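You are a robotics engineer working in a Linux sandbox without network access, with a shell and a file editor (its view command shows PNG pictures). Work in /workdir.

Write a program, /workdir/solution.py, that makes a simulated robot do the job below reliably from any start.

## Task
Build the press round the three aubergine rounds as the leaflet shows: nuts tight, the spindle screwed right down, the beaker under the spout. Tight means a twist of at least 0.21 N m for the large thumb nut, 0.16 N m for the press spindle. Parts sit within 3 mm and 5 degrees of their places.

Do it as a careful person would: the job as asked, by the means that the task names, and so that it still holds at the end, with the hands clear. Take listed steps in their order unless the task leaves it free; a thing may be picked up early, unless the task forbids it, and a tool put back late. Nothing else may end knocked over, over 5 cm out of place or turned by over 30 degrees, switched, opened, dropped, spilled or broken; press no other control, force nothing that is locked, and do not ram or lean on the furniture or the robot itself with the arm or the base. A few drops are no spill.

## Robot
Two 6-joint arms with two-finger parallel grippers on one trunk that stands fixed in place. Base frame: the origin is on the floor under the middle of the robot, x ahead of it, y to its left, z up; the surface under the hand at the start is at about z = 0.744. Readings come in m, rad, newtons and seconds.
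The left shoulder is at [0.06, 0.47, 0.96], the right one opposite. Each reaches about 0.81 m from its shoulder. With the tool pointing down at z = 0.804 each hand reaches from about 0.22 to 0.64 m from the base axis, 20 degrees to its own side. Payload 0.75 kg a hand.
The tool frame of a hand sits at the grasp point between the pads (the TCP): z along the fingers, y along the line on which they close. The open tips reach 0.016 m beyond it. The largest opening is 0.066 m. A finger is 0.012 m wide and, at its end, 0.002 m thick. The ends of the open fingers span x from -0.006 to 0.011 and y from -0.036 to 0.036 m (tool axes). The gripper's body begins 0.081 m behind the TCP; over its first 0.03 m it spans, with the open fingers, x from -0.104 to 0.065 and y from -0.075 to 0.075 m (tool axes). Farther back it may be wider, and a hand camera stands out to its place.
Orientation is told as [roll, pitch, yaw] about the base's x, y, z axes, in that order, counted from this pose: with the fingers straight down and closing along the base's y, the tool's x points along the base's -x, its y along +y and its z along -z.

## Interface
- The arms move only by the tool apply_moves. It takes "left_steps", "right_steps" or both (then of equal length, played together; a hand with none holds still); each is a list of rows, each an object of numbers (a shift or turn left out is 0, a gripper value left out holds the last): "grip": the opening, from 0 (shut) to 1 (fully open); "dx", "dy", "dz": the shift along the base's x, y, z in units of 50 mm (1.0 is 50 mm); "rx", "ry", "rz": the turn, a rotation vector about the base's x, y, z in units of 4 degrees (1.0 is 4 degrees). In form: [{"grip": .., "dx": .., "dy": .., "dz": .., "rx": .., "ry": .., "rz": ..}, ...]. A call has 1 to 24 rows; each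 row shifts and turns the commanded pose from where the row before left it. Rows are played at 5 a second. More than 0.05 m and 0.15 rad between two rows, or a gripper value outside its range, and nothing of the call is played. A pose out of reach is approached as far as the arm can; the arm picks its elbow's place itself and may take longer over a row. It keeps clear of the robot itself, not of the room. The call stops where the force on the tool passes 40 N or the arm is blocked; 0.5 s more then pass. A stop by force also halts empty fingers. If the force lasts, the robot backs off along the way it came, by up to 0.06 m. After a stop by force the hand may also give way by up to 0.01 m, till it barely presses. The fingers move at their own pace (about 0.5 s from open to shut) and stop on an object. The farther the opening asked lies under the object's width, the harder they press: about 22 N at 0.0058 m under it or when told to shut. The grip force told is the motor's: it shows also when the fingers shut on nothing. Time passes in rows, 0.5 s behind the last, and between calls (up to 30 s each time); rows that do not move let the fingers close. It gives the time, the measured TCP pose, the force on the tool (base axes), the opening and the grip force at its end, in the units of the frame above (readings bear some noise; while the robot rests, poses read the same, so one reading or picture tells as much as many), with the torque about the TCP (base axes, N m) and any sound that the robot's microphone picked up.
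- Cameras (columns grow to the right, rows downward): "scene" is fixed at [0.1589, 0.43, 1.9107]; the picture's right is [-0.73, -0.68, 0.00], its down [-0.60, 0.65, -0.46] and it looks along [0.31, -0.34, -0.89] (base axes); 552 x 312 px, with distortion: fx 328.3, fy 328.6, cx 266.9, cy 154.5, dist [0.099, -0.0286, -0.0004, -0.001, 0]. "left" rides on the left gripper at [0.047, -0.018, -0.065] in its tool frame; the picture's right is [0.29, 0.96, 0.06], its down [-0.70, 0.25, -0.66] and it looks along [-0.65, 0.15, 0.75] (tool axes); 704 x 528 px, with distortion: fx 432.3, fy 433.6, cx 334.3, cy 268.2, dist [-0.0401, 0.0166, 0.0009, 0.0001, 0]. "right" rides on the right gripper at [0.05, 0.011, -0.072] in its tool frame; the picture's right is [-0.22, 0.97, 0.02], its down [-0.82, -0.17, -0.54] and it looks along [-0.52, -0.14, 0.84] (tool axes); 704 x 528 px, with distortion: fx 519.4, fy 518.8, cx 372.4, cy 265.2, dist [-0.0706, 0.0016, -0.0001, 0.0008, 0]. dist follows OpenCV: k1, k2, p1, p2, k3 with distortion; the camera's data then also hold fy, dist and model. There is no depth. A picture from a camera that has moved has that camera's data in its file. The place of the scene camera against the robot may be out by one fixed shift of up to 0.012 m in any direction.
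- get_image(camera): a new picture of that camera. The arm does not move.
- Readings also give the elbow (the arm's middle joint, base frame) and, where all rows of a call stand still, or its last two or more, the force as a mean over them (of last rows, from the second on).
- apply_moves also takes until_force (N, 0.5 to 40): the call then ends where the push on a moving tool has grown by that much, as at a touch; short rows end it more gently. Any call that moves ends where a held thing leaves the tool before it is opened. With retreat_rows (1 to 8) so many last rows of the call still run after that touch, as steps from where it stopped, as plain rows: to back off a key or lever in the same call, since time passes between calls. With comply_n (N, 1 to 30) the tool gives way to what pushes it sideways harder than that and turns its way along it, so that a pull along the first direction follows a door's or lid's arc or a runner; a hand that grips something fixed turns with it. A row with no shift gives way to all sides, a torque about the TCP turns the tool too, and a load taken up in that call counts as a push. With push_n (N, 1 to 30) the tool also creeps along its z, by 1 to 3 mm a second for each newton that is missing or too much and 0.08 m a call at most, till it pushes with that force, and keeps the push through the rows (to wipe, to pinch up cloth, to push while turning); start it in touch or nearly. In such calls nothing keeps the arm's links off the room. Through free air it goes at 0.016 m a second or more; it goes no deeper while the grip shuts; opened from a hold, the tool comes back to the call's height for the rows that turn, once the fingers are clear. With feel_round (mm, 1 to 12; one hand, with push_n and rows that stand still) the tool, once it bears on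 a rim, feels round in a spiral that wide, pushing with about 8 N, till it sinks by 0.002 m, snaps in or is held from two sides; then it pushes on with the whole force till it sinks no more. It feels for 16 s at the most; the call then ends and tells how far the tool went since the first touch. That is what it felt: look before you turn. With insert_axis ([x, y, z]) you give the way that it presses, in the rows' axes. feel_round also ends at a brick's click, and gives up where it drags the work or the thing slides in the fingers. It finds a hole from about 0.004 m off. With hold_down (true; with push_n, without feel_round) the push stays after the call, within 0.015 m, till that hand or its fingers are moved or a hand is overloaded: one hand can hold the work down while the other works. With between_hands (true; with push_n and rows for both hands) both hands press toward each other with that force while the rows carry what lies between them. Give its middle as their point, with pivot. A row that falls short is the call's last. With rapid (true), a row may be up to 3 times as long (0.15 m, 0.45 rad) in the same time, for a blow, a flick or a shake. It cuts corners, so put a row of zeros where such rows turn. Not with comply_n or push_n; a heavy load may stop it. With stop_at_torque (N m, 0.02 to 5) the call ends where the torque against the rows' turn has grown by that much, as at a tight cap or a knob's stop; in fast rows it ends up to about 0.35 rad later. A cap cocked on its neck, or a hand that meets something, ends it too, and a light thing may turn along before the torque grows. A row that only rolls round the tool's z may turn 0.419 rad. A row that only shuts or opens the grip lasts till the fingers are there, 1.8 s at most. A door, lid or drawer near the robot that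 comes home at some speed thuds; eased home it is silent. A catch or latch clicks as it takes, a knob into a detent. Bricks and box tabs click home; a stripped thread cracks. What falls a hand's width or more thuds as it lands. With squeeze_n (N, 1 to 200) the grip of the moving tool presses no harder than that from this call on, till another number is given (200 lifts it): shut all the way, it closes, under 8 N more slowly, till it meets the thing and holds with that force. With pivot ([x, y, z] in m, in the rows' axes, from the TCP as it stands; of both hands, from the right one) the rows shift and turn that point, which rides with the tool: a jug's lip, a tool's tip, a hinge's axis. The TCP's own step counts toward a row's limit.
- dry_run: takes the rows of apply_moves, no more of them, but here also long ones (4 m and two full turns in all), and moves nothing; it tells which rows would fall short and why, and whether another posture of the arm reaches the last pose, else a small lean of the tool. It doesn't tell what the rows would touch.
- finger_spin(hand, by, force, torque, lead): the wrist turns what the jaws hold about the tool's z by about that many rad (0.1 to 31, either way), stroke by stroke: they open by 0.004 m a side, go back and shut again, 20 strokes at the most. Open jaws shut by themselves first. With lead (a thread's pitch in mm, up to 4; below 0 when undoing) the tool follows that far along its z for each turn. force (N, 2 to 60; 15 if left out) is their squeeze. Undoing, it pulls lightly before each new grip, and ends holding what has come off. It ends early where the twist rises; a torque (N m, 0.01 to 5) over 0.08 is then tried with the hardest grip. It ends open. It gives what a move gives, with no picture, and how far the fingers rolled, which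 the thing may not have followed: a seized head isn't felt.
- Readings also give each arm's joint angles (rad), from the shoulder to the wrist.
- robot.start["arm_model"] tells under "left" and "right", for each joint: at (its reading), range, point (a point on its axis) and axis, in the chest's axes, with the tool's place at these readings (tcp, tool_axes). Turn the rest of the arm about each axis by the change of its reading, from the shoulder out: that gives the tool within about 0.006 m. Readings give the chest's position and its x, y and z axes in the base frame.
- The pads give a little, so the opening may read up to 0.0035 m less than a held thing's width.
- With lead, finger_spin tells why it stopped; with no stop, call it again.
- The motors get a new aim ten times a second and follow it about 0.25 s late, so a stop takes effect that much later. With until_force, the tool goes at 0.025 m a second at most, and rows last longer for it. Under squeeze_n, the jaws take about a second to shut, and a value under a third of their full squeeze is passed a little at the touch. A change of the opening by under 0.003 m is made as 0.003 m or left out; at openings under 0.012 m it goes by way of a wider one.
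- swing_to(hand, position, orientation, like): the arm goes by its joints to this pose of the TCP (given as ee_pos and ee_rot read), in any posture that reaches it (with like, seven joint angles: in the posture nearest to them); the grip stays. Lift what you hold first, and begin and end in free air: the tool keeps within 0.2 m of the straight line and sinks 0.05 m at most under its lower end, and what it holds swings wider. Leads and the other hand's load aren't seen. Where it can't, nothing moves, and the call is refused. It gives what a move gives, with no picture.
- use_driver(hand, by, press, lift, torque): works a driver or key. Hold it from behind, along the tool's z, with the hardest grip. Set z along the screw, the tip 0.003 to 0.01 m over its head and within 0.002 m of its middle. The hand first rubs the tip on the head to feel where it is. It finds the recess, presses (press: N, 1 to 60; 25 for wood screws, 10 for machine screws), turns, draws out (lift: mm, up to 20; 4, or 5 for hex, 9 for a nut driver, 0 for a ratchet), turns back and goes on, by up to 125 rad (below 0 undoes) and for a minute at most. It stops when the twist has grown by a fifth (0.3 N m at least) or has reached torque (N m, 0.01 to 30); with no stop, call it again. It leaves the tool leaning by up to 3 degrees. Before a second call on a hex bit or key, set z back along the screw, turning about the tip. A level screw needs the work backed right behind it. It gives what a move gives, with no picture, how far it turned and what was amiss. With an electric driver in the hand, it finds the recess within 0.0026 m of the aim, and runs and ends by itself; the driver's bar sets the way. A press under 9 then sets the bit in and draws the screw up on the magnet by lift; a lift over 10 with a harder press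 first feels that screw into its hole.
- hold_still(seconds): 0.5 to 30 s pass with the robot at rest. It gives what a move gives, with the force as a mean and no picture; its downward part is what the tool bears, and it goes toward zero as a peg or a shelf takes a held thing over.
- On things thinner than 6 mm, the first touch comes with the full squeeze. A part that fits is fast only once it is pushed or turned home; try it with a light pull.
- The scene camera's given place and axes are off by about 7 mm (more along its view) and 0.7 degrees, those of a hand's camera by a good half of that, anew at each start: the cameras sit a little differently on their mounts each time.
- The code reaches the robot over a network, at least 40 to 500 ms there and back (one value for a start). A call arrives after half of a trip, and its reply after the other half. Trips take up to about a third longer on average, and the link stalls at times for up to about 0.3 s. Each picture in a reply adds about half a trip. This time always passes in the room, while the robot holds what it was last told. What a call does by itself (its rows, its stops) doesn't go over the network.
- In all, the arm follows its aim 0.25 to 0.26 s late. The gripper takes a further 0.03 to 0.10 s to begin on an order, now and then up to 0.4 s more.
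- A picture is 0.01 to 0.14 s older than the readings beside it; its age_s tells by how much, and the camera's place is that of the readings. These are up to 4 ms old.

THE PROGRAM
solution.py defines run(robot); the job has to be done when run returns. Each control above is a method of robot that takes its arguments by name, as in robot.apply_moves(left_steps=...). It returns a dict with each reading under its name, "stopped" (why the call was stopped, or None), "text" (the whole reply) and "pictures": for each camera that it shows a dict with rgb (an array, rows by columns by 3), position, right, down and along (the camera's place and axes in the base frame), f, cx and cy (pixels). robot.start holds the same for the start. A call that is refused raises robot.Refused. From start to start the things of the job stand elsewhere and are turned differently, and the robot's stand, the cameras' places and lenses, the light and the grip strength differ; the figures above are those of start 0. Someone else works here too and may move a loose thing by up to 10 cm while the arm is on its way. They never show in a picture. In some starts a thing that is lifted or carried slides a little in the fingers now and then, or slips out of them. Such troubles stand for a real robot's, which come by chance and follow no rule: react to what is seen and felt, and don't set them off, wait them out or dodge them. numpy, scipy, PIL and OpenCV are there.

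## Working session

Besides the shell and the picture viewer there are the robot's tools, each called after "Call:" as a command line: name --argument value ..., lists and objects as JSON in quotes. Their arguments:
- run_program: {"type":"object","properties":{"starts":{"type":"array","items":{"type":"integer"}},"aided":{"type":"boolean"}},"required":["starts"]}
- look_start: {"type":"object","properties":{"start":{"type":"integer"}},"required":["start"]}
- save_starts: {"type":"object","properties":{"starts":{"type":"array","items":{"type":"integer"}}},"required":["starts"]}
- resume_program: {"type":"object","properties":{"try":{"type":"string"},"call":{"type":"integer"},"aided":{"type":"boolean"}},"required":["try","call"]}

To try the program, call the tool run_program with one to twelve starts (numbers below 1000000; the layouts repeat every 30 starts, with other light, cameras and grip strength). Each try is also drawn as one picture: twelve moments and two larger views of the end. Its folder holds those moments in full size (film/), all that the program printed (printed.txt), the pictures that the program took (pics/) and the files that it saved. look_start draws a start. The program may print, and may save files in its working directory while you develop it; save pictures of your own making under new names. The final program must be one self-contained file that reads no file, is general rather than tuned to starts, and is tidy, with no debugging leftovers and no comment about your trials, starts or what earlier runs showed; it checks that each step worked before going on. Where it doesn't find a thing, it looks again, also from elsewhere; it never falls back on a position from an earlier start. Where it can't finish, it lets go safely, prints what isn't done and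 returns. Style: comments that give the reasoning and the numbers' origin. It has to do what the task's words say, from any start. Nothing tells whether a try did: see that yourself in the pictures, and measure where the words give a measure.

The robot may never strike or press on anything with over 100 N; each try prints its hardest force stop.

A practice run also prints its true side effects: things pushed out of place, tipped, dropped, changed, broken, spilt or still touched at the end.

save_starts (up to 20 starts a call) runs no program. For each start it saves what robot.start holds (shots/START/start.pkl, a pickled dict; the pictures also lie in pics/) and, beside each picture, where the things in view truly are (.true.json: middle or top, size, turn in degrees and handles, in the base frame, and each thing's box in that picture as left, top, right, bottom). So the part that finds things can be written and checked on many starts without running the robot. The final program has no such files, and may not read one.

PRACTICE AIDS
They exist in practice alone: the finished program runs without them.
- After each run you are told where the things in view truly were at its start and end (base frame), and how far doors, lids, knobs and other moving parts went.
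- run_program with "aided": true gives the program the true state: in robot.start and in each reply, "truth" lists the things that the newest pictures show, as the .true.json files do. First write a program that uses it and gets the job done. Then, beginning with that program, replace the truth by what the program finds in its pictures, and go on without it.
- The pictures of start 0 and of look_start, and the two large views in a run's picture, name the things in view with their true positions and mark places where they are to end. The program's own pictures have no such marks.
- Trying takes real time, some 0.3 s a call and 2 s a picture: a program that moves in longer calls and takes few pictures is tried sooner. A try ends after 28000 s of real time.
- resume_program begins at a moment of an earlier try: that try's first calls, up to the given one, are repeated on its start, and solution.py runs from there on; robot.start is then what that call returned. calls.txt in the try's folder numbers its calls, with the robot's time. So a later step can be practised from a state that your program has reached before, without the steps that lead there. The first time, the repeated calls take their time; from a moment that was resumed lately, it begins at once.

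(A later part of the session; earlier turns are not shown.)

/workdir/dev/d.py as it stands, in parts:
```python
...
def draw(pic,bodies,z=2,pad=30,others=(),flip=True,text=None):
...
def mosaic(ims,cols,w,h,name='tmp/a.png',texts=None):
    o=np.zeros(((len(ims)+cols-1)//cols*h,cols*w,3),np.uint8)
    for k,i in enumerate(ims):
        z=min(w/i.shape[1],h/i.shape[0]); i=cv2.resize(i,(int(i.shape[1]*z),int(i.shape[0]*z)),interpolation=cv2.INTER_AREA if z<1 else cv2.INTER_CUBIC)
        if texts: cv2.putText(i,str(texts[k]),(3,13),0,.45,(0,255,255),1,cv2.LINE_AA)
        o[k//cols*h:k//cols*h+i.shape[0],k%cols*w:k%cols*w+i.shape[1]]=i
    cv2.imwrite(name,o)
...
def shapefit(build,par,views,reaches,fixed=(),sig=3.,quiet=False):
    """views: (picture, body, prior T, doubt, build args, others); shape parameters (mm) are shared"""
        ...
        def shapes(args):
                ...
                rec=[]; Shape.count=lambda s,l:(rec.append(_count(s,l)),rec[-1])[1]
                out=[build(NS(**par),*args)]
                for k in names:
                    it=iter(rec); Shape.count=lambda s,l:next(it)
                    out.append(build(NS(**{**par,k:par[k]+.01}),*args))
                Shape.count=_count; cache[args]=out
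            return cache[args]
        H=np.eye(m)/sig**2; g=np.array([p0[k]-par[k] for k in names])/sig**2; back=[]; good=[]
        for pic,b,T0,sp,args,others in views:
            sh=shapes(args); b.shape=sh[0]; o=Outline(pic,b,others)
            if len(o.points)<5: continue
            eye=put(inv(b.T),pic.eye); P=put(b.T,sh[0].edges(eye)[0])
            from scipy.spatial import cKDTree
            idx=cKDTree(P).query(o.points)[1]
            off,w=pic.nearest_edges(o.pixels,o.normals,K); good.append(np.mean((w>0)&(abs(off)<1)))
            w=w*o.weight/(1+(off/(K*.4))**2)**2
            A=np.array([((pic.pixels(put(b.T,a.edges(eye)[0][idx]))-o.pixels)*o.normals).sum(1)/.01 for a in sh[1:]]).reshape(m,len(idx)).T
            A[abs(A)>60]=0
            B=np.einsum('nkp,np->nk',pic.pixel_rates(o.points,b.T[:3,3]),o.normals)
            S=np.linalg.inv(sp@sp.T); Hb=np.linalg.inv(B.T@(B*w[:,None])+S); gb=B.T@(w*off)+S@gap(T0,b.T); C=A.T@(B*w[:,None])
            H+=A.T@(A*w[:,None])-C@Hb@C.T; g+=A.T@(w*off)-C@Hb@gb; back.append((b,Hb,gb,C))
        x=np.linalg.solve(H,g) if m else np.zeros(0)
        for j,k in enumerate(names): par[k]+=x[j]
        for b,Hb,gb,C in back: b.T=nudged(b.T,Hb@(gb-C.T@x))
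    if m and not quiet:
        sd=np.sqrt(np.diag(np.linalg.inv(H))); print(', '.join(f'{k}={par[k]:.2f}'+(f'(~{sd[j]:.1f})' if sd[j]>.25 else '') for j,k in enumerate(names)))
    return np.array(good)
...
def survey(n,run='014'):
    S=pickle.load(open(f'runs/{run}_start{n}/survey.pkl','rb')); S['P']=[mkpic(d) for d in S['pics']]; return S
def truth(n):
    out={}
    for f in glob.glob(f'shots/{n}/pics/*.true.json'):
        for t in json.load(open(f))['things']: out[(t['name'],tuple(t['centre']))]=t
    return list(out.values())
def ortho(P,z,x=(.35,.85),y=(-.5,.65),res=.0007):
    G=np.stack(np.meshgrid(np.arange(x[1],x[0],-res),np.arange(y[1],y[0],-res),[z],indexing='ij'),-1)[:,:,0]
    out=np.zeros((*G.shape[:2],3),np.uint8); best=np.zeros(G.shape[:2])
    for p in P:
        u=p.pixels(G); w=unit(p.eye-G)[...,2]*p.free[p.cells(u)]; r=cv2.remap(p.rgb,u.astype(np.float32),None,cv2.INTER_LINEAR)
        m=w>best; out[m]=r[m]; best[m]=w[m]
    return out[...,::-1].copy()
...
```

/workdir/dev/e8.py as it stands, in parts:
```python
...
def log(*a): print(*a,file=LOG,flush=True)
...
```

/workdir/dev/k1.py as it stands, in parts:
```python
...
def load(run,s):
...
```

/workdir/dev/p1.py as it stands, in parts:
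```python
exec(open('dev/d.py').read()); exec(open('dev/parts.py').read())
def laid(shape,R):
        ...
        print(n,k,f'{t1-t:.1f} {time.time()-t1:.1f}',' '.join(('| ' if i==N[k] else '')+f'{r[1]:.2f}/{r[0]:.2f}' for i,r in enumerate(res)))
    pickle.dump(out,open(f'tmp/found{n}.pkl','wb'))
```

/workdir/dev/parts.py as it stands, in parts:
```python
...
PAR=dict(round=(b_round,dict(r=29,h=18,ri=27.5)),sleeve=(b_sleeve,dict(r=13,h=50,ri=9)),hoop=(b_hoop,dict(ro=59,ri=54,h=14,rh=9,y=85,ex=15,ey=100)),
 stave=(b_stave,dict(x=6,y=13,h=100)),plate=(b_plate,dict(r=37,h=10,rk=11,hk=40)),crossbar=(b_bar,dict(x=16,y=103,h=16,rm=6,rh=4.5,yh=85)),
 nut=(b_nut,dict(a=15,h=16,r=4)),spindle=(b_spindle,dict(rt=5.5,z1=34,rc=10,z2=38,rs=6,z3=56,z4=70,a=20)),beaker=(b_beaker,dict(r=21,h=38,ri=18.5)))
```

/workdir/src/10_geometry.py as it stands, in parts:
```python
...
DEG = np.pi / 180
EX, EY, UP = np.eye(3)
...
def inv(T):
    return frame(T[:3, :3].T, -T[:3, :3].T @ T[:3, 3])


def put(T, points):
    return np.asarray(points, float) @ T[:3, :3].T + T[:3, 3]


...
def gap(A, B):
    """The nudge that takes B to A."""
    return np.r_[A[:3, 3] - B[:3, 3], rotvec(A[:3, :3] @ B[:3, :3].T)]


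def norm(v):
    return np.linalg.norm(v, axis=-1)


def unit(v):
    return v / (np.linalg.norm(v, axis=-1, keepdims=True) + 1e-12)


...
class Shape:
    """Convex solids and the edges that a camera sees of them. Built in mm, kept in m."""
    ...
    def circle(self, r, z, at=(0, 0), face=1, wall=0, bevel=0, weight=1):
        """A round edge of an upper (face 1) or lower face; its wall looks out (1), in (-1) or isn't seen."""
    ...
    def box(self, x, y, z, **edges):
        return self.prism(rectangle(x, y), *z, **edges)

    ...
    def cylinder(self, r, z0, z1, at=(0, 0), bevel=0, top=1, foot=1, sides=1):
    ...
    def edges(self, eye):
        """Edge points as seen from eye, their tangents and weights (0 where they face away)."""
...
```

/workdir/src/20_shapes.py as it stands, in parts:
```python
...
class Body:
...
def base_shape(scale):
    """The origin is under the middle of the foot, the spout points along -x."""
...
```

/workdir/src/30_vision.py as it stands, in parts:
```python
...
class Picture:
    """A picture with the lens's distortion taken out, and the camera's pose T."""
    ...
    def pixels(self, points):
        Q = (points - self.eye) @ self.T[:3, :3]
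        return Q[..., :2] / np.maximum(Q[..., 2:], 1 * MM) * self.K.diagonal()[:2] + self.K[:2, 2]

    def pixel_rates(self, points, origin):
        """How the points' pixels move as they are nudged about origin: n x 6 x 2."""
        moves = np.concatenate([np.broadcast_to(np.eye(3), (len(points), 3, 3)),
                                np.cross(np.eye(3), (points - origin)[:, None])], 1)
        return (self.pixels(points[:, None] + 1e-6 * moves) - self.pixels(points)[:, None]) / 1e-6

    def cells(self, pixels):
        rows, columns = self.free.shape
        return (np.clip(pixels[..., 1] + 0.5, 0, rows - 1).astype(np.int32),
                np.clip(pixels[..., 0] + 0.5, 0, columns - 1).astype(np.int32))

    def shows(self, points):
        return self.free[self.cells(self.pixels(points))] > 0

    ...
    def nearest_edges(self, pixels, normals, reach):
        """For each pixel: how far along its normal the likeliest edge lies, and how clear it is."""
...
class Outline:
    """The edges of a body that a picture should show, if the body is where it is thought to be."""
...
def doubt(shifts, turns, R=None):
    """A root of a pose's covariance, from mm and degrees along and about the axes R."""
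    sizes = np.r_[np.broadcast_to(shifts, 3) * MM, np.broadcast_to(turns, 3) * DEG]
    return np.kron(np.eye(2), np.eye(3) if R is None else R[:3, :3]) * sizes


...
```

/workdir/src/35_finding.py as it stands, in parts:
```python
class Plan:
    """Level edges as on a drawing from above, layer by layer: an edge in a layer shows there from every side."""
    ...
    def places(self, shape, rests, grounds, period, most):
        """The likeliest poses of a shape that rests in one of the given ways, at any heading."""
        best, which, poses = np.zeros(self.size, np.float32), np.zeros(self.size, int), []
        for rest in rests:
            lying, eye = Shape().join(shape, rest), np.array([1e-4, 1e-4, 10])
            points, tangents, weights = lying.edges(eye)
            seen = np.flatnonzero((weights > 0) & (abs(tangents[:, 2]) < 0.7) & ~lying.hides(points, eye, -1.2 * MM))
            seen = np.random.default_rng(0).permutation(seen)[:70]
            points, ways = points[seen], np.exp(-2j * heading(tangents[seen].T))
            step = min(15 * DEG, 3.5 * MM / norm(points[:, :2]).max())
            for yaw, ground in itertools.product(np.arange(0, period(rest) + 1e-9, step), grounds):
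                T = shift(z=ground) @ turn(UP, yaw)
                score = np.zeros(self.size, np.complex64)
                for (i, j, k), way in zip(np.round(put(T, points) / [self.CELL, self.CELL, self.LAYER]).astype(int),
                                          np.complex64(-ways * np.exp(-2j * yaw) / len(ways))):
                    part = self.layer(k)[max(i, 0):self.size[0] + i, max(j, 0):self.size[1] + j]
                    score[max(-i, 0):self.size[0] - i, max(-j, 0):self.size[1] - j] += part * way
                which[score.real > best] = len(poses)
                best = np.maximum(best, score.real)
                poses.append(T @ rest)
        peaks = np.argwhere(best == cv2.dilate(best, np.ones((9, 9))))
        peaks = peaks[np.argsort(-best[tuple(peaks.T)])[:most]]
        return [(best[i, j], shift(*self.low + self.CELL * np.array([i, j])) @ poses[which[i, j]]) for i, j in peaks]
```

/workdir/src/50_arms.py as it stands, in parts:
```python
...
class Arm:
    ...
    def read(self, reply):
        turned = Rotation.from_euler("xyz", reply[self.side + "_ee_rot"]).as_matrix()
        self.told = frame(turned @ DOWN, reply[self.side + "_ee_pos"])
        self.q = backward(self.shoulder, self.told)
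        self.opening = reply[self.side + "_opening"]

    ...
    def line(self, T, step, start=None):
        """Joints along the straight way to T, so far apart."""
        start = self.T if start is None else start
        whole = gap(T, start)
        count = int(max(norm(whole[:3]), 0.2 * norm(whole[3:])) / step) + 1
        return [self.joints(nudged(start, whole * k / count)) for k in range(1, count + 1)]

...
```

```bash
cd /workdir && sed -i 's/np.exp(-2j \* heading/np.exp(2j * heading/; s/-ways \* np.exp(-2j \* yaw)/ways * np.exp(2j * yaw)/' src/35_finding.py && (python dev/p1.py 0 3 6 9 > tmp/o1 & python dev/p1.py 10 13 14 22 > tmp/o2; wait; sort -k2,2 -s tmp/o1 tmp/o2)
```

```text
0 beaker 0.2 0.3 0.72/0.48 | 0.41/0.18 0.42/0.16 0.39/0.19
3 beaker 0.1 0.3 0.77/0.49 | 0.44/0.19 0.40/0.18 0.39/0.13
6 beaker 0.1 0.6 0.74/0.52 | 0.43/0.18 0.42/0.18 0.42/0.13
9 beaker 0.0 0.1 0.70/0.52 | 0.38/0.33 0.44/0.21 0.42/0.19
10 beaker 0.0 0.2 0.74/0.46 | 0.38/0.27 0.40/0.24 0.42/0.19
13 beaker 0.1 0.3 0.69/0.45 | 0.37/0.17 0.35/0.17 0.34/0.17
14 beaker 0.1 0.1 0.78/0.49 | 0.45/0.19 0.40/0.23 0.40/0.23
22 beaker 0.0 0.1 0.74/0.50 | 0.43/0.33 0.43/0.19 0.41/0.15
0 crossbar 1.4 0.4 0.70/0.76 | 0.41/0.51 0.42/0.49 0.44/0.38
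3 crossbar 1.4 0.5 0.62/0.56 | 0.36/0.40 0.36/0.38 0.34/0.32
6 crossbar 1.5 0.3 0.57/0.74 | 0.38/0.34 0.37/0.33 0.37/0.31
9 crossbar 1.2 0.1 0.59/0.39 | 0.38/0.30 0.36/0.29 0.31/0.25
10 crossbar 1.4 0.2 0.68/0.68 | 0.41/0.40 0.40/0.40 0.38/0.31
13 crossbar 1.6 0.2 0.43/0.63 | 0.32/0.37 0.32/0.33 0.33/0.31
14 crossbar 1.7 0.3 0.60/0.64 | 0.37/0.48 0.36/0.36 0.34/0.34
22 crossbar 1.3 0.5 0.62/0.55 | 0.35/0.38 0.34/0.32 0.33/0.29
0 hoop 1.0 0.4 0.65/0.54 | 0.26/0.10 0.25/0.10 0.25/0.08
3 hoop 1.2 0.4 0.60/0.51 | 0.26/0.08 0.23/0.10 0.22/0.08
6 hoop 1.0 0.7 0.65/0.55 | 0.28/0.11 0.25/0.08 0.24/0.08
9 hoop 1.0 0.6 0.64/0.57 | 0.44/0.21 0.26/0.11 0.26/0.09
10 hoop 1.0 0.5 0.56/0.56 | 0.27/0.10 0.24/0.10 0.23/0.09
13 hoop 1.1 0.3 0.57/0.48 | 0.21/0.10 0.22/0.07 0.19/0.08
14 hoop 1.1 0.5 0.61/0.54 | 0.29/0.11 0.27/0.12 0.28/0.10
22 hoop 1.3 0.4 0.57/0.51 | 0.25/0.10 0.26/0.10 0.25/0.09
0 nut 0.0 0.2 0.59/0.54 0.58/0.52 | 0.32/0.23 0.35/0.20 0.28/0.13
3 nut 0.0 0.4 0.53/0.49 0.39/0.40 | 0.28/0.19 0.30/0.17 0.24/0.13
6 nut 0.0 0.3 0.53/0.52 0.48/0.47 | 0.35/0.16 0.28/0.19 0.28/0.12
9 nut 0.0 0.1 0.48/0.44 0.44/0.33 | 0.36/0.22 0.28/0.19 0.30/0.13
10 nut 0.0 0.2 0.53/0.50 0.48/0.46 | 0.30/0.18 0.30/0.17 0.31/0.16
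13 nut 0.0 0.3 0.43/0.45 0.33/0.36 | 0.23/0.16 0.21/0.15 0.23/0.11
14 nut 0.0 0.2 0.48/0.45 0.45/0.41 | 0.31/0.17 0.26/0.21 0.23/0.13
22 nut 0.0 0.6 0.41/0.46 0.38/0.31 | 0.28/0.18 0.28/0.18 0.24/0.11
0 plate 0.2 0.2 0.69/0.56 | 0.39/0.16 0.36/0.14 0.34/0.15
3 plate 0.3 0.2 0.65/0.53 | 0.35/0.18 0.38/0.15 0.37/0.13
6 plate 0.3 0.1 0.76/0.57 | 0.37/0.16 0.37/0.14 0.32/0.15
9 plate 0.3 0.3 0.65/0.60 | 0.41/0.21 0.38/0.17 0.39/0.15
10 plate 0.2 0.1 0.68/0.53 | 0.39/0.15 0.35/0.19 0.37/0.16
13 plate 0.4 0.2 0.58/0.53 | 0.31/0.15 0.30/0.14 0.31/0.12
14 plate 0.3 0.2 0.72/0.62 | 0.42/0.23 0.38/0.17 0.36/0.18
22 plate 0.2 0.2 0.70/0.60 | 0.42/0.19 0.41/0.16 0.37/0.18
0 round 0.5 1.0 0.81/0.59 0.79/0.58 0.77/0.56 | 0.45/0.23 0.40/0.17 0.36/0.20
3 round 0.4 0.9 0.80/0.56 0.76/0.58 0.76/0.57 | 0.51/0.21 0.40/0.18 0.41/0.17
6 round 0.3 1.2 0.82/0.56 0.80/0.58 0.72/0.55 | 0.49/0.25 0.48/0.22 0.43/0.16
9 round 0.7 0.7 0.80/0.63 0.81/0.62 0.70/0.59 | 0.44/0.20 0.40/0.18 0.39/0.17
10 round 0.5 1.1 0.77/0.57 0.71/0.52 0.66/0.54 | 0.48/0.17 0.41/0.17 0.37/0.16
13 round 0.3 0.8 0.78/0.58 0.75/0.59 0.76/0.58 | 0.42/0.18 0.31/0.19 0.30/0.16
14 round 0.3 1.0 0.77/0.54 0.70/0.59 0.65/0.55 | 0.48/0.19 0.41/0.15 0.39/0.16
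22 round 0.6 0.6 0.76/0.58 0.78/0.54 0.72/0.58 | 0.45/0.18 0.44/0.16 0.40/0.15
0 sleeve 1.1 0.2 0.70/0.67 0.61/0.60 | 0.42/0.35 0.53/0.21 0.44/0.19
3 sleeve 1.0 0.2 0.70/0.62 0.67/0.62 | 0.58/0.22 0.40/0.32 0.46/0.22
6 sleeve 1.0 0.4 0.66/0.60 0.64/0.59 | 0.38/0.41 0.56/0.23 0.42/0.29
9 sleeve 0.7 0.3 0.64/0.63 0.61/0.61 | 0.43/0.47 0.41/0.29 0.47/0.20
10 sleeve 1.1 0.2 0.67/0.61 0.61/0.60 | 0.54/0.24 0.48/0.25 0.37/0.31
13 sleeve 1.1 0.3 0.57/0.53 0.56/0.52 | 0.41/0.37 0.37/0.25 0.34/0.19
14 sleeve 1.1 0.3 0.69/0.59 0.60/0.59 | 0.45/0.36 0.56/0.23 0.41/0.29
22 sleeve 0.8 0.2 0.66/0.67 0.59/0.67 | 0.57/0.24 0.40/0.27 0.44/0.20
0 spindle 4.1 0.2 0.25/0.19 | 0.25/0.19 0.25/0.14 0.24/0.11
3 spindle 3.9 0.3 0.21/0.15 | 0.20/0.15 0.19/0.16 0.18/0.10
6 spindle 3.9 0.1 0.32/0.35 | 0.23/0.14 0.24/0.12 0.23/0.08
9 spindle 4.0 0.1 0.23/0.19 | 0.23/0.18 0.22/0.19 0.21/0.12
10 spindle 4.3 0.1 0.32/0.40 | 0.23/0.14 0.23/0.12 0.23/0.12
13 spindle 4.3 0.0 0.21/0.21 | 0.20/0.19 0.21/0.15 0.21/0.10
14 spindle 4.0 0.1 0.20/0.30 | 0.21/0.20 0.22/0.13 0.22/0.11
22 spindle 4.0 0.2 0.23/0.26 | 0.18/0.13 0.18/0.10 0.18/0.08
0 stave 0.7 1.5 0.44/0.65 0.55/0.52 0.51/0.49 0.51/0.48 0.37/0.60 0.44/0.48 0.43/0.44 0.39/0.40 | 0.34/0.33 0.33/0.25 0.35/0.12
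3 stave 0.5 0.8 0.45/0.45 0.47/0.42 0.48/0.41 0.40/0.48 0.42/0.41 0.40/0.40 0.38/0.42 0.36/0.34 | 0.28/0.24 0.30/0.17 0.28/0.18
6 stave 0.5 0.7 0.50/0.43 0.43/0.46 0.43/0.44 0.43/0.44 0.45/0.41 0.40/0.46 0.42/0.40 0.43/0.39 | 0.34/0.20 0.33/0.16 0.31/0.12
9 stave 0.6 1.1 0.49/0.49 0.50/0.41 0.38/0.51 0.44/0.43 0.44/0.39 0.33/0.49 0.36/0.44 0.34/0.35 | 0.33/0.21 0.32/0.22 0.31/0.21
10 stave 0.6 0.8 0.50/0.53 0.55/0.47 0.53/0.46 0.43/0.55 0.47/0.49 0.45/0.48 0.43/0.50 0.38/0.16 | 0.36/0.17 0.39/0.14 0.36/0.14
13 stave 0.5 0.5 0.40/0.54 0.34/0.55 0.41/0.48 0.45/0.41 0.43/0.41 0.31/0.52 0.40/0.42 0.40/0.40 | 0.31/0.40 0.30/0.23 0.30/0.21
14 stave 0.5 0.8 0.44/0.53 0.36/0.58 0.47/0.47 0.45/0.46 0.43/0.45 0.43/0.44 0.45/0.40 0.39/0.45 | 0.32/0.31 0.31/0.28 0.32/0.25
22 stave 0.5 1.4 0.39/0.46 0.34/0.50 0.39/0.44 0.41/0.41 0.41/0.37 0.37/0.41 0.34/0.44 0.39/0.37 | 0.25/0.23 0.27/0.21 0.25/0.13
```

```bash
cd /workdir && python - <<'E'
s=open('dev/d.py').read()
a=s.index("        for pic,b,T0,sp,args,others in views:"); b=s.index("        x=np.linalg.solve(H,g) if m")
s=s[:a]+'''        for pics,b,T0,sp,args,others in views:
            sh=shapes(args); b.shape=sh[0]; L=[]
            for pic in (pics if isinstance(pics,list) else [pics]):
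                o=Outline(pic,b,others)
                if len(o.points)<5: continue
                eye=put(inv(b.T),pic.eye); P=put(b.T,sh[0].edges(eye)[0])
                from scipy.spatial import cKDTree
                idx=cKDTree(P).query(o.points)[1]
                off,w=pic.nearest_edges(o.pixels,o.normals,K); good.append(np.mean((w>0)&(abs(off)<1)))
                w=w*o.weight/(1+(off/(K*.4))**2)**2
                A=np.array([((pic.pixels(put(b.T,a.edges(eye)[0][idx]))-o.pixels)*o.normals).sum(1)/.01 for a in sh[1:]]).reshape(m,len(idx)).T
                A[abs(A)>60]=0
                L.append((A,np.einsum('nkp,np->nk',pic.pixel_rates(o.points,b.T[:3,3]),o.normals),w,off))
            if not L: continue
            A,B,w,off=map(np.concatenate,zip(*L))
            S=np.linalg.inv(sp@sp.T); Hb=np.linalg.inv(B.T@(B*w[:,None])+S); gb=B.T@(w*off)+S@gap(T0,b.T); C=A.T@(B*w[:,None])
            H+=A.T@(A*w[:,None])-C@Hb@C.T; g+=A.T@(w*off)-C@Hb@gb; back.append((b,Hb,gb,C))
'''+s[b:]
open('dev/d.py','w').write(s)
E
cat > dev/p2.py <<'E'
exec(open('dev/d.py').read()); exec(open('dev/parts.py').read())
ns=(0,3,6,10,14,22); SS={n:survey(n) for n in ns}; F={n:pickle.load(open(f'tmp/found{n}.pkl','rb')) for n in ns}
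ims=[]
for k in sys.argv[1:]:
    f,par=PAR[k]; views=[]
    for n in ns:
        if k=='spindle' and n not in(6,10,14,22): continue
        s=SS[n]['scale']
        for T in F[n][k][:3]:
            b=Body(f(NS(**par),s),T); pics=sorted([p for p in SS[n]['P'] if p.shows(put(T,np.concatenate(b.shape.corners))).mean()>.5],key=lambda p:norm(p.eye-T[:3,3]))[:5]
            views.append((pics,b,T,doubt(3,10 if k=='spindle' else (2,2,10) if k=='crossbar' else (.2,.2,10)),(s,),()))
    print(k,shapefit(f,par,views,[8,8,6,6,5,4,4,3,3,2,2] if k=='spindle' else [4,4,3,3,2,2,2]).mean())
    for v in views[:4 if k=='spindle' else 1]: ims+=[draw(p,[v[1]],4,8) for p in v[0][:2]]
mosaic(ims,6,320,320)
E
python dev/p2.py round sleeve hoop stave plate crossbar nut beaker spindle
```

```text
r=27.95, h=20.11, ri=27.53
round 0.8769113501689688
r=12.61, h=49.83, ri=8.82
sleeve 0.800416630138093
ro=58.63, ri=54.74, h=13.50, rh=8.64, y=84.97, ex=14.88, ey=99.74
hoop 0.7629811005816461
x=5.82, y=12.67, h=100.10
stave 0.7045668159256528
r=36.86, h=8.83, rk=11.41, hk=37.48
plate 0.7842703924835016
x=15.89, y=103.07, h=15.58, rm=6.58, rh=4.52, yh=85.23
crossbar 0.8053504971498202
a=15.47, h=14.53, r=3.98
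nut 0.6096141336248488
r=21.96, h=36.17, ri=18.99
beaker 0.6797723359985094
rt=5.55, z1=33.90(~0.3), rc=9.59, z2=37.77, rs=5.99, z3=57.56(~0.3), z4=70.47(~0.3), a=20.23
spindle 0.5506399894325621
```

View /workdir/tmp/a.png

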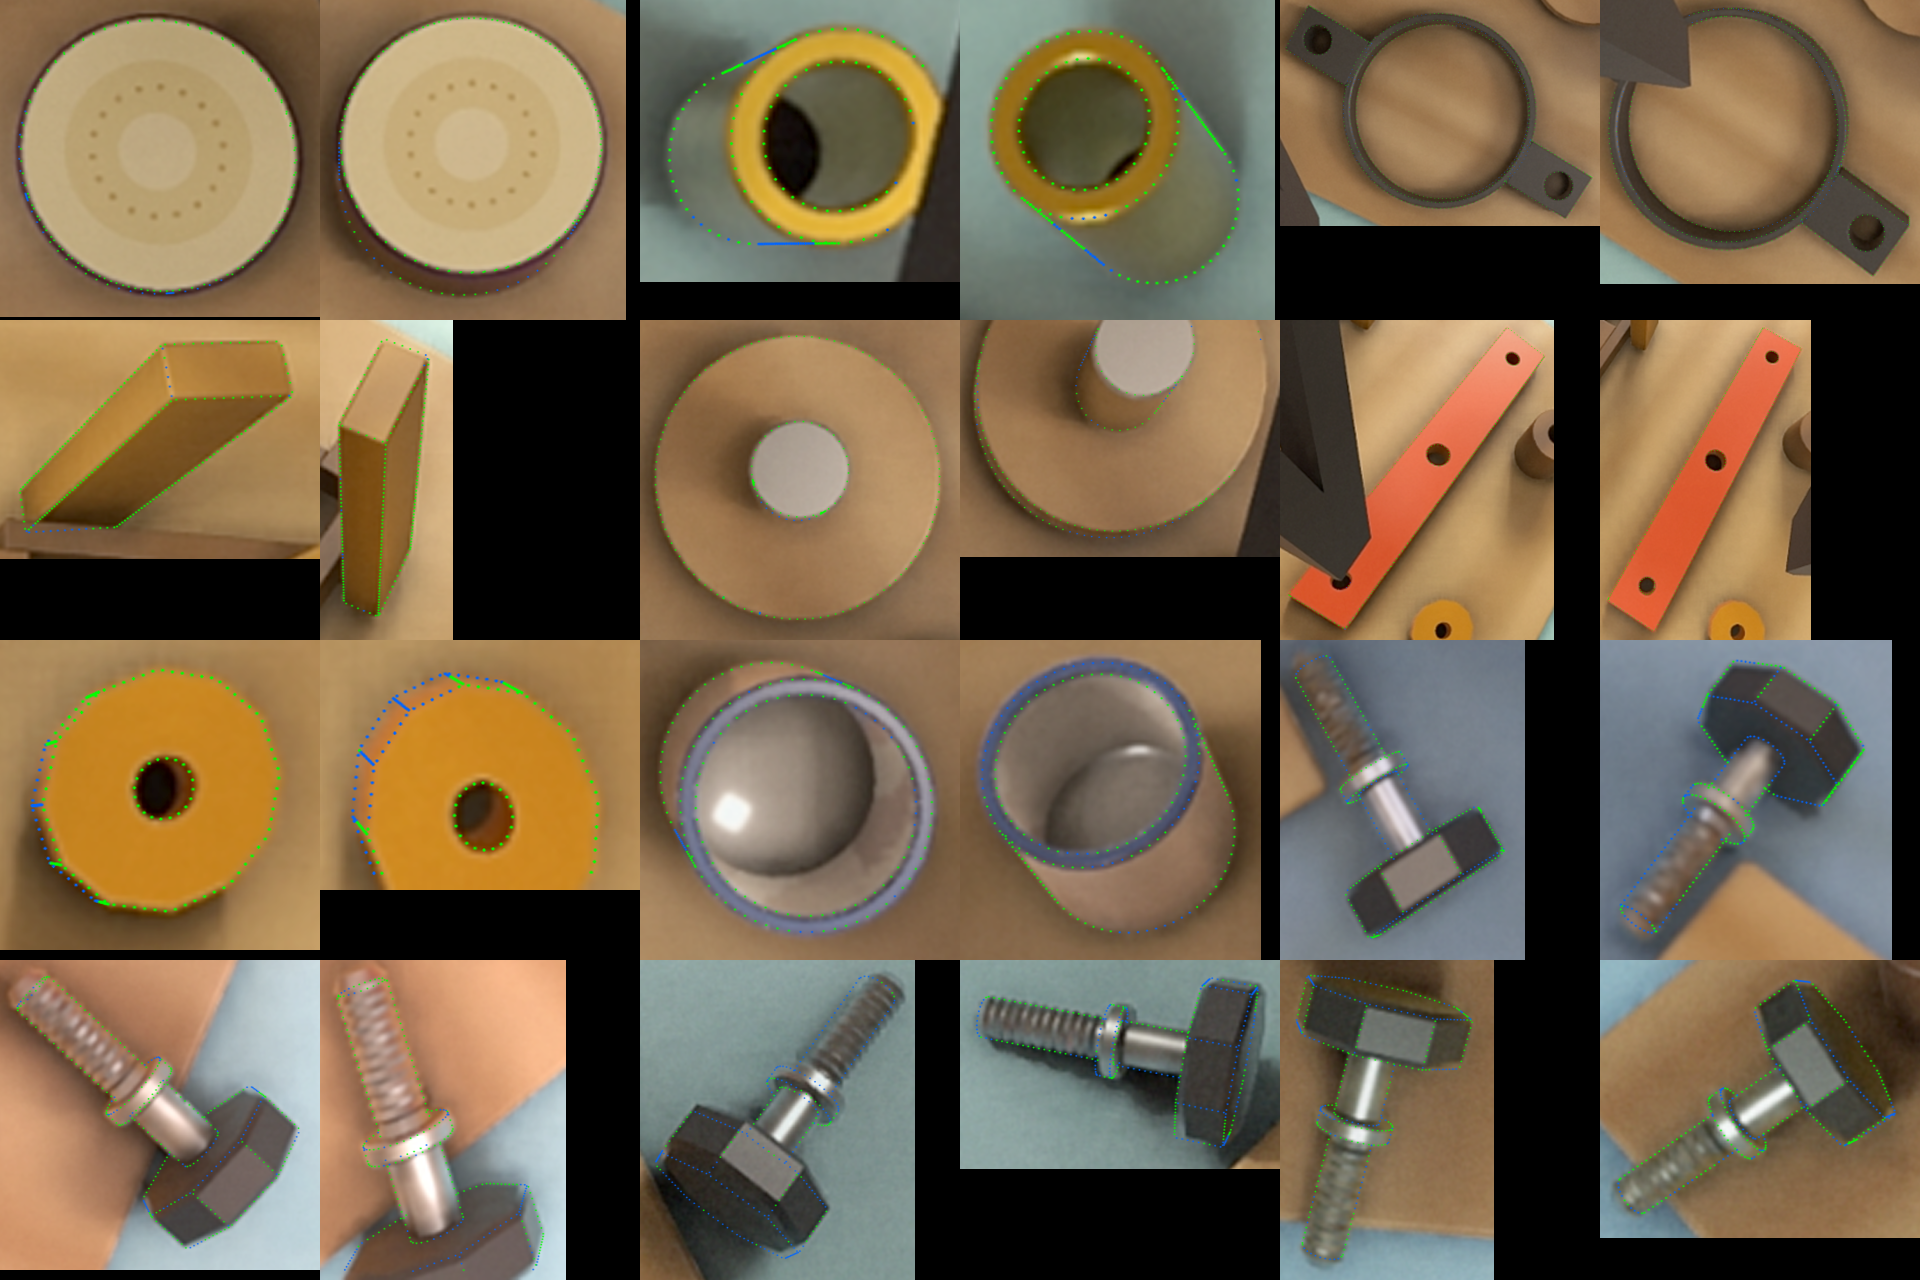

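```bash
cd /workdir && cat > dev/t.py <<'E'
exec(open('dev/d.py').read())
from collections import defaultdict
D=defaultdict(list)
for n in range(30):
    T=truth(n); s=[t['size'] for t in T if 'hoop' in t['name']]
    if not s: continue
    s=max(s[0])/.2
    for t in T: D[t['name']].append(np.sort(t['size'])/s*1000)
for k,v in D.items(): print(k,len(v),np.median(v,0).round(1))
L=pickle.load(open('runs/005_start0/log.pkl','rb')); print(L[0].keys())
seen=set()
for f in glob.glob('runs/00[56]*/log.pkl'):
  for l in pickle.load(open(f,'rb')):
    tr=l.get('truth') or []
    if isinstance(tr,dict): tr=tr.get('things',[])
    for t in tr:
        if (f,t['name']) not in seen and t['name'].split()[-1] not in('round','stave','sleeve','hoop','crossbar'): seen.add((f,t['name'])); print(f,t)
E
python dev/t.py
```

```text
aubergine round 90 [18.1 58.  58. ]
post sleeve 60 [25.9 25.9 50. ]
press hoop 30 [ 14.  117.9 200. ]
press stave 240 [ 11.9  25.9 100. ]
pressing plate 30 [40.  73.8 73.8]
press crossbar 30 [ 16.   32.  206.1]
dict_keys(['cam', 'pic', 'truth', 'r'])
runs/005_start0/log.pkl {'name': 'pressing plate', 'centre': [0.571, -0.185, 0.774], 'size': [0.07, 0.07, 0.038], 'yaw': 66.0, 'tilt': 0, 'foot_top_z': [0.756, 0.793]}
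```

```bash
cd /workdir && cat > dev/p3.py <<'E'
exec(open('dev/d.py').read()); exec(open('dev/parts.py').read())
def b_board(p,s):
    sh=Shape(s,5); sh.box((p.x0,p.x1),(p.y0,p.y1),(-p.t,0),bevel=1.5)
    sh.step=2
    for x in(p.r1,p.r2):
        for g in(1,-1): sh.box((x+g*p.ri,x+g*p.ro),(p.ra,p.rb),(0,p.rh))
        sh.box((x-p.ri,x+p.ri),(p.ra-p.re,p.ra+8),(0,p.rh)).box((x-p.ri,x+p.ri),(p.rb+p.re,p.rb-8),(0,p.rh))
    for y in(p.p1,p.p2): sh.cylinder(p.pr,0,p.ph,(p.px,y))
    sh.cylinder(p.sr,0,p.sh,(p.sx,p.sy)).circle(6.5,p.sh,(p.sx,p.sy))
    return sh
ims=[]
for n in (6,9,3,0,22,14,10,13):
    S=survey(n); B=S['press']; s=S['scale']; P=S['P']; z=B[2,3]
    F=pickle.load(open(f'tmp/found{n}.pkl','rb'))
    loc=lambda T:(put(inv(B),T[:3,3])*1000/s).round(1)
    pl=Plan([p for p in P if p.side=='left'],[.55,B[1,3]+.25],np.array([.8,B[1,3]+.45]))
    st=max((pl.places(Shape(s,1).cylinder(16,0,h).circle(6.5,h),[np.eye(4)],[z],lambda r:0,1)[0]+(h,) for h in range(24,54,3)),key=lambda r:r[0])
    pl=Plan([p for p in P if p.side=='right'],[.5,B[1,3]-.42],np.array([.62,B[1,3]-.25]))
    pg=max((pl.places(Shape(s,1).cylinder(7,0,h),[np.eye(4)],[z],lambda r:0,2)+[h] for h in range(12,36,3)),key=lambda r:r[0][0]+r[1][0])
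    print(n,round(s,3),loc(st[1]),st[2],loc(pg[0][1]),loc(pg[1][1]),pg[2])
    res=.8; G=np.stack(np.meshgrid(np.arange(260,-170,-res),np.arange(470,-470,-res),[0],indexing='ij'),-1)[:,:,0]; G=put(B,G*s/1000)
    acc=np.zeros((*G.shape[:2],3)); W=np.zeros(G.shape[:2])+1e-9
    for p in P:
        u=p.pixels(G); w=unit(p.eye-G)[...,2]**8*p.free[p.cells(u)]; acc+=cv2.remap(p.rgb,u.astype(np.float32),None,1)*w[...,None]; W+=w
    im=(acc/W[...,None])[...,::-1].astype(np.uint8).copy()
    for x in range(-150,260,50):
        for y in range(-450,470,50): cv2.circle(im,(int((470-y)/res),int((260-x)/res)),2,(255,0,0) if x%100 or y%100 else (0,0,255),-1)
    if n in(6,0,14,13): ims.append(im)
mosaic(ims,1,1175,400)
mosaic(ims,2,960,440)
E
python dev/p3.py
```

```text
6 0.923 [142.  344.8   0.2] 36 [   5.  -405.3   -0.2] [   5.2 -344.6   -0.1] 12
9 0.93 [140.2 344.2  -0.4] 39 [   6.5 -404.4    0.3] [   5.3 -344.2    0.3] 12
3 0.937 [141.4 344.4   0. ] 36 [   4.7 -404.8   -0. ] [   5.  -344.9   -0. ] 12
0 0.94 [140.8 345.8   0.3] 36 [   6.1 -404.5   -0.3] [   5.4 -344.6   -0.3] 12
22 0.952 [141.1 344.    0.2] 36 [   4.9 -343.    -0. ] [   6.6 -404.5   -0. ] 12
14 0.964 [141.3 345.9  -0.1] 36 [   5.8 -344.4    0.1] [   5.5 -404.6    0.1] 12
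10 0.974 [138.4 346.8   0.1] 42 [   5.5 -404.3   -0.1] [   4.6 -344.8   -0.1] 12
13 0.98 [140.6 345.3   0.1] 36 [   5.7 -405.2   -0. ] [   5.3 -343.8   -0. ] 12
```

View /workdir/tmp/a.png

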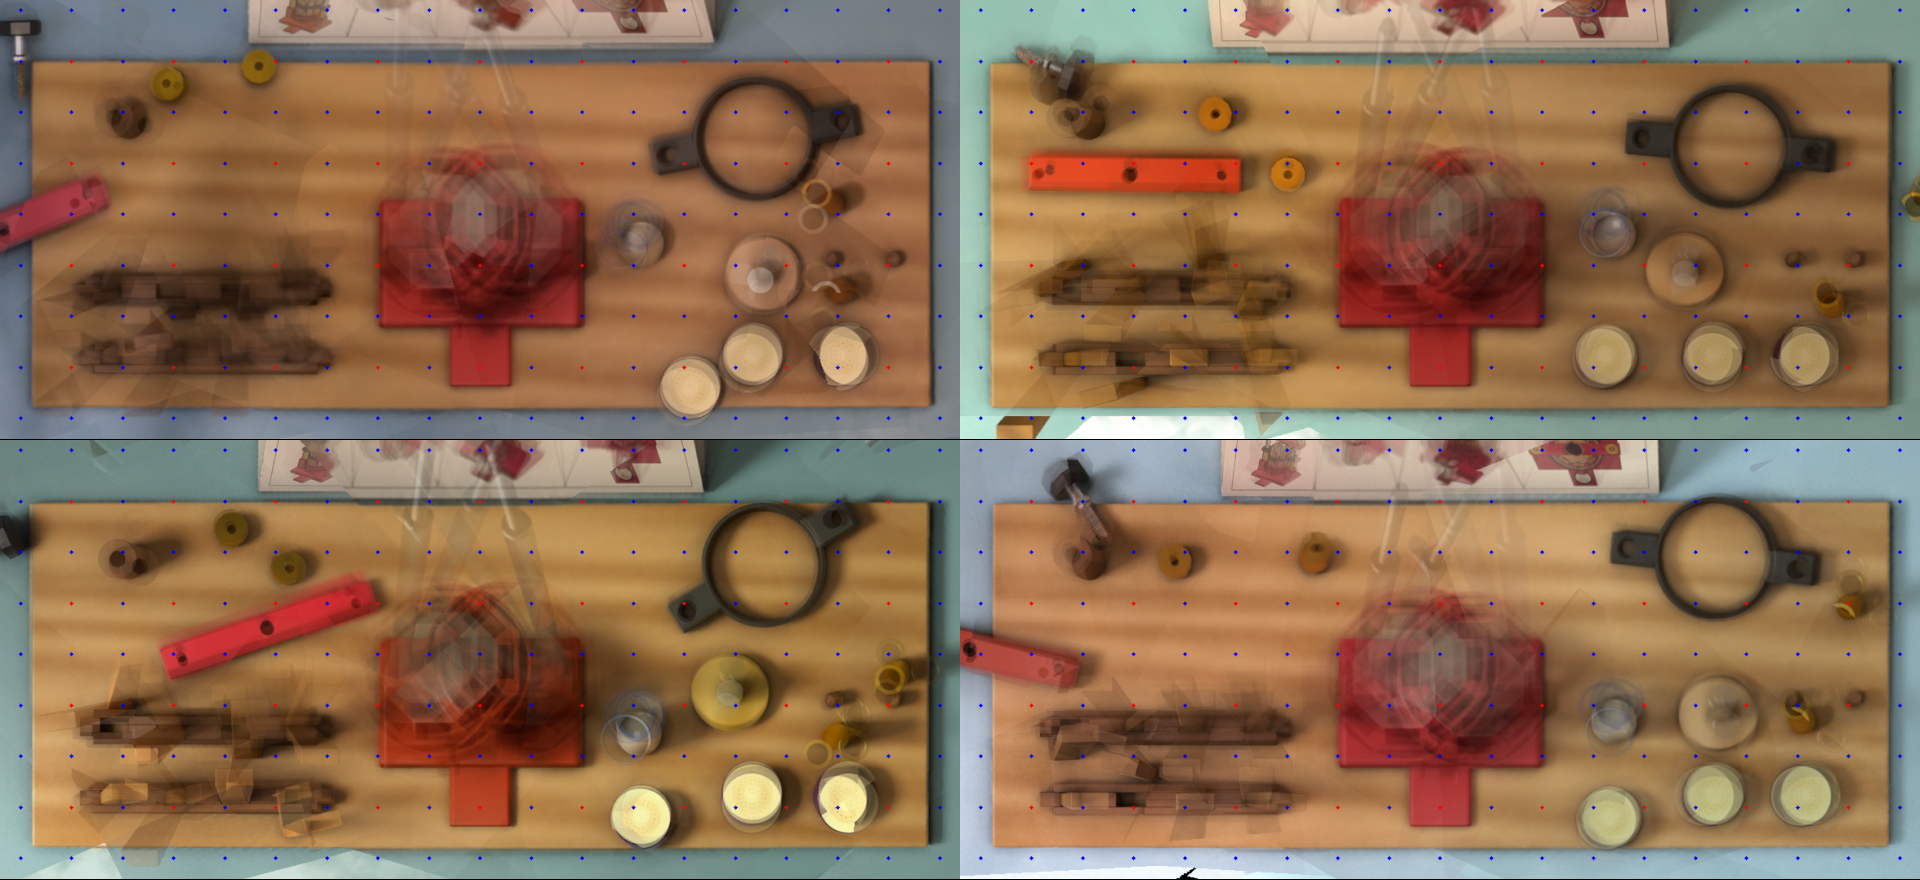

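```bash
cd /workdir && cat > dev/p4.py <<'E'
exec(open('dev/d.py').read()); exec(open('dev/parts.py').read())
def b_board(p,s):
    sh=Shape(s,5); sh.box((p.x0,p.x1),(p.y0,p.y1),(-p.t,0),bevel=1.5)
    sh.step=2
    for x in(p.r1,p.r2):
        for g in(1,-1): sh.box((x+g*p.ri,x+g*p.ro),(p.ra,p.rb),(0,p.rh))
        sh.box((x-p.ri,x+p.ri),(p.ra-p.re,p.ra+8),(0,p.rh)).box((x-p.ri,x+p.ri),(p.rb+p.re,p.rb-8),(0,p.rh))
    for y in(p.p1,p.p2): sh.cylinder(p.pr,0,p.ph,(p.px,y))
    sh.cylinder(p.sr,0,p.sh,(p.sx,p.sy)).circle(p.si,p.sh,(p.sx,p.sy))
    return sh
par=dict(x0=-138,x1=199,y0=-440,y1=440,t=12,r1=-93,r2=-25,ri=7,ro=14,ra=158,rb=382,re=11,rh=20,p1=-344.5,p2=-404.5,px=5,pr=7,ph=12,sr=16,sh=38,sx=140.5,sy=345,si=6.5)
views=[]; SS={}
for n in (6,3,0,22,14,13):
    S=SS[n]=survey(n); B=S['press']; s=S['scale']; F=pickle.load(open(f'tmp/found{n}.pkl','rb'))
    oth=[Body(base_shape(s),B)]+[Body(PAR[k][0](NS(**PAR[k][1]),s),T) for k in('stave',) for T in F[k]]
    views.append((S['P'][12:],Body(None,B),B,doubt(.2,.05),(s,),oth))
shapefit(b_board,par,views,[8,6,5,4,3,3])
ims=[draw(p,[views[2][1]],2,0,views[2][5]) for p in views[2][0][2:8:2]]
def b_leaf(p,s):
    sh=Shape(s,5); d=np.array([np.sin(p.a*DEG/3),0,np.cos(p.a*DEG/3)])*p.L
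    a,b=np.array([p.x,p.y,-12]),np.array([p.x,-p.y,-12])
    return sh.line(a,b).line(a,a+d,-EX,-EX).line(b,b+d,-EX,-EX).line(a+d,b+d,-EX,-EX)
par=dict(x=220,y=215,a=45,L=330)
views=[(SS[n]['P'],Body(None,v[2]),*v[2:]) for n,v in zip(SS,views)]
shapefit(b_leaf,par,views,[20,20,14,10,8,6,5,4,3,3],sig=20)
ims+=[draw(p,[views[2][1]],2,0) for p in [views[2][0][k] for k in(3,5,13)]]
mosaic(ims,3,640,480)
E
python dev/p4.py
```

```text
x0=-139.16, x1=199.65, y0=-439.19, y1=439.08, t=15.19(~0.4), r1=-91.61, r2=-23.54, ri=7.26, ro=14.64, ra=158.83, rb=380.14, re=12.18, rh=15.85, p1=-344.37, p2=-404.38, px=5.24, pr=7.08, ph=13.58, sr=16.65, sh=38.63, sx=140.70, sy=344.58, si=6.65
x=217.75, y=216.08, a=64.75, L=332.54
```

View /workdir/tmp/a.png

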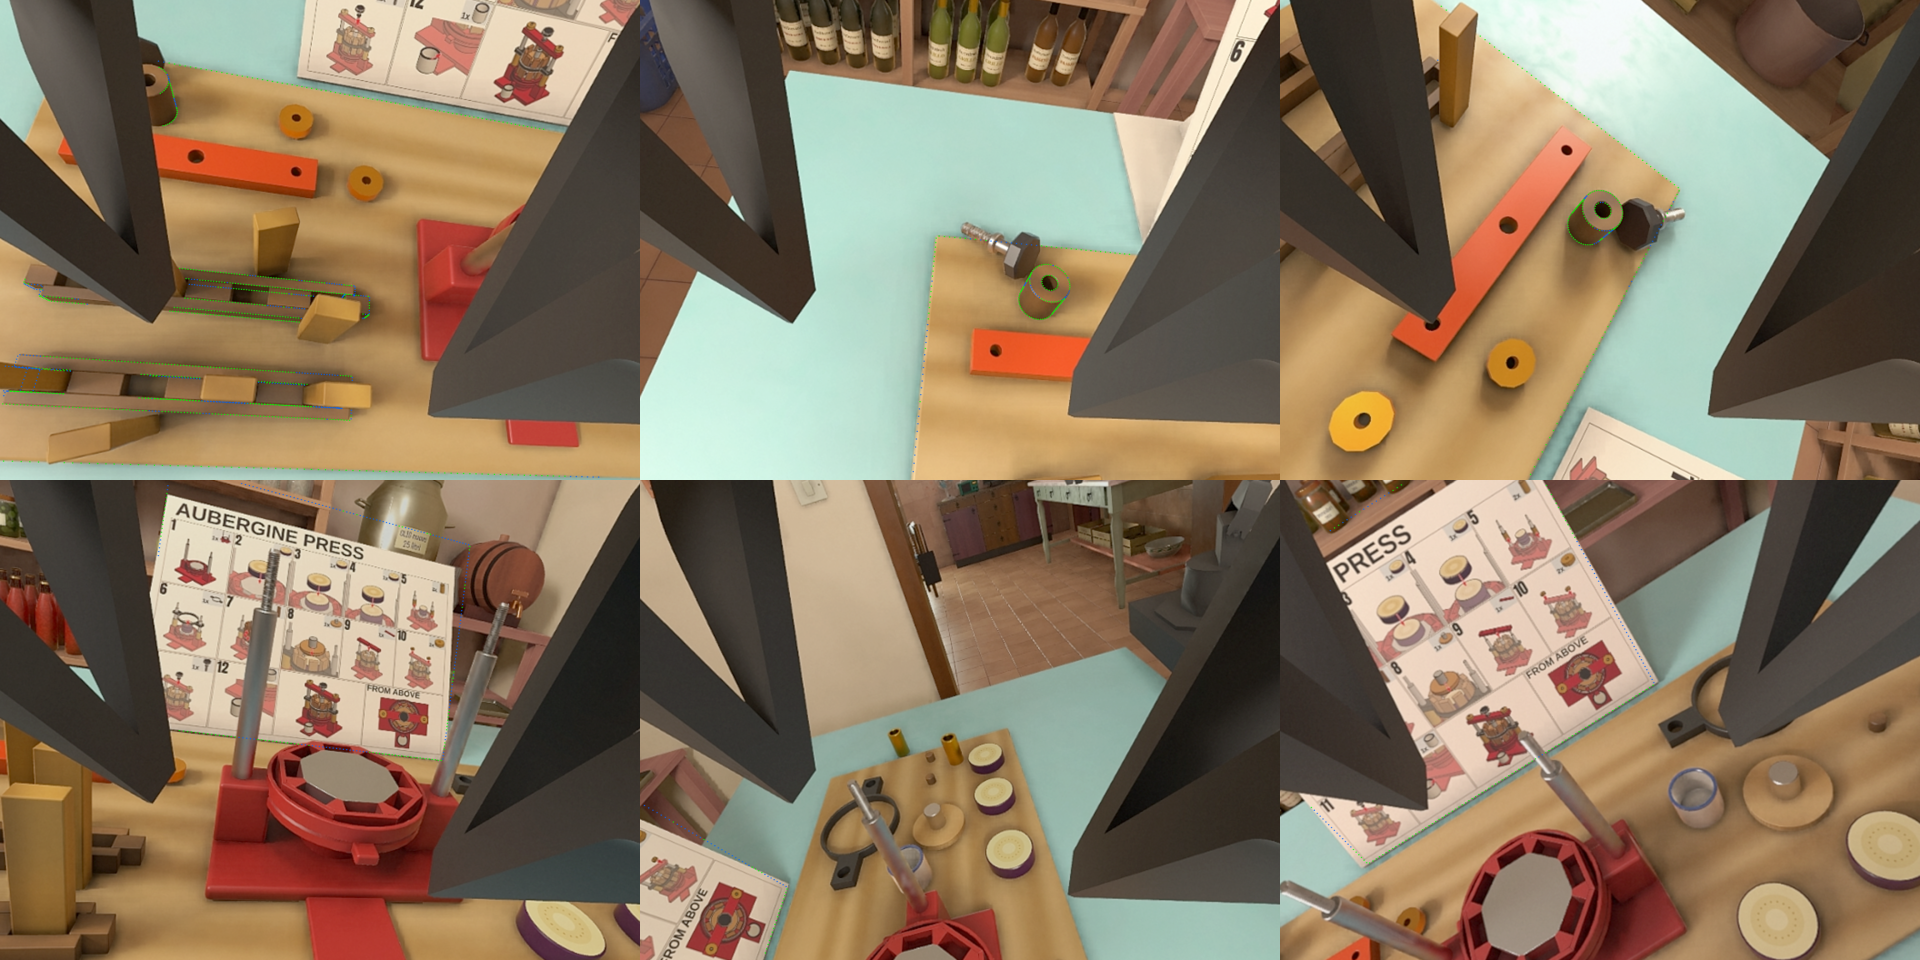

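```bash
cd /workdir
cat > dev/t.py <<'E'
exec(open('dev/d.py').read())
ims=[]
for n in range(30):
    st=pickle.load(open(f'shots/{n}/start.pkl','rb')); p=Picture(st['pictures']['scene'])
    im=ortho([p],.744,(0,1.),(-.8,.9),.0045)
    for x in(.2,.3): cv2.line(im,(0,int((1-x)/.0045)),(40,int((1-x)/.0045)),(0,0,255)); cv2.circle(im,(200,int((1-x)/.0045)),2,(0,0,255),-1)
    ims.append(im)
mosaic(ims,5,378,223,texts=range(30))
E
python dev/t.py
```

```text
(no output)
```

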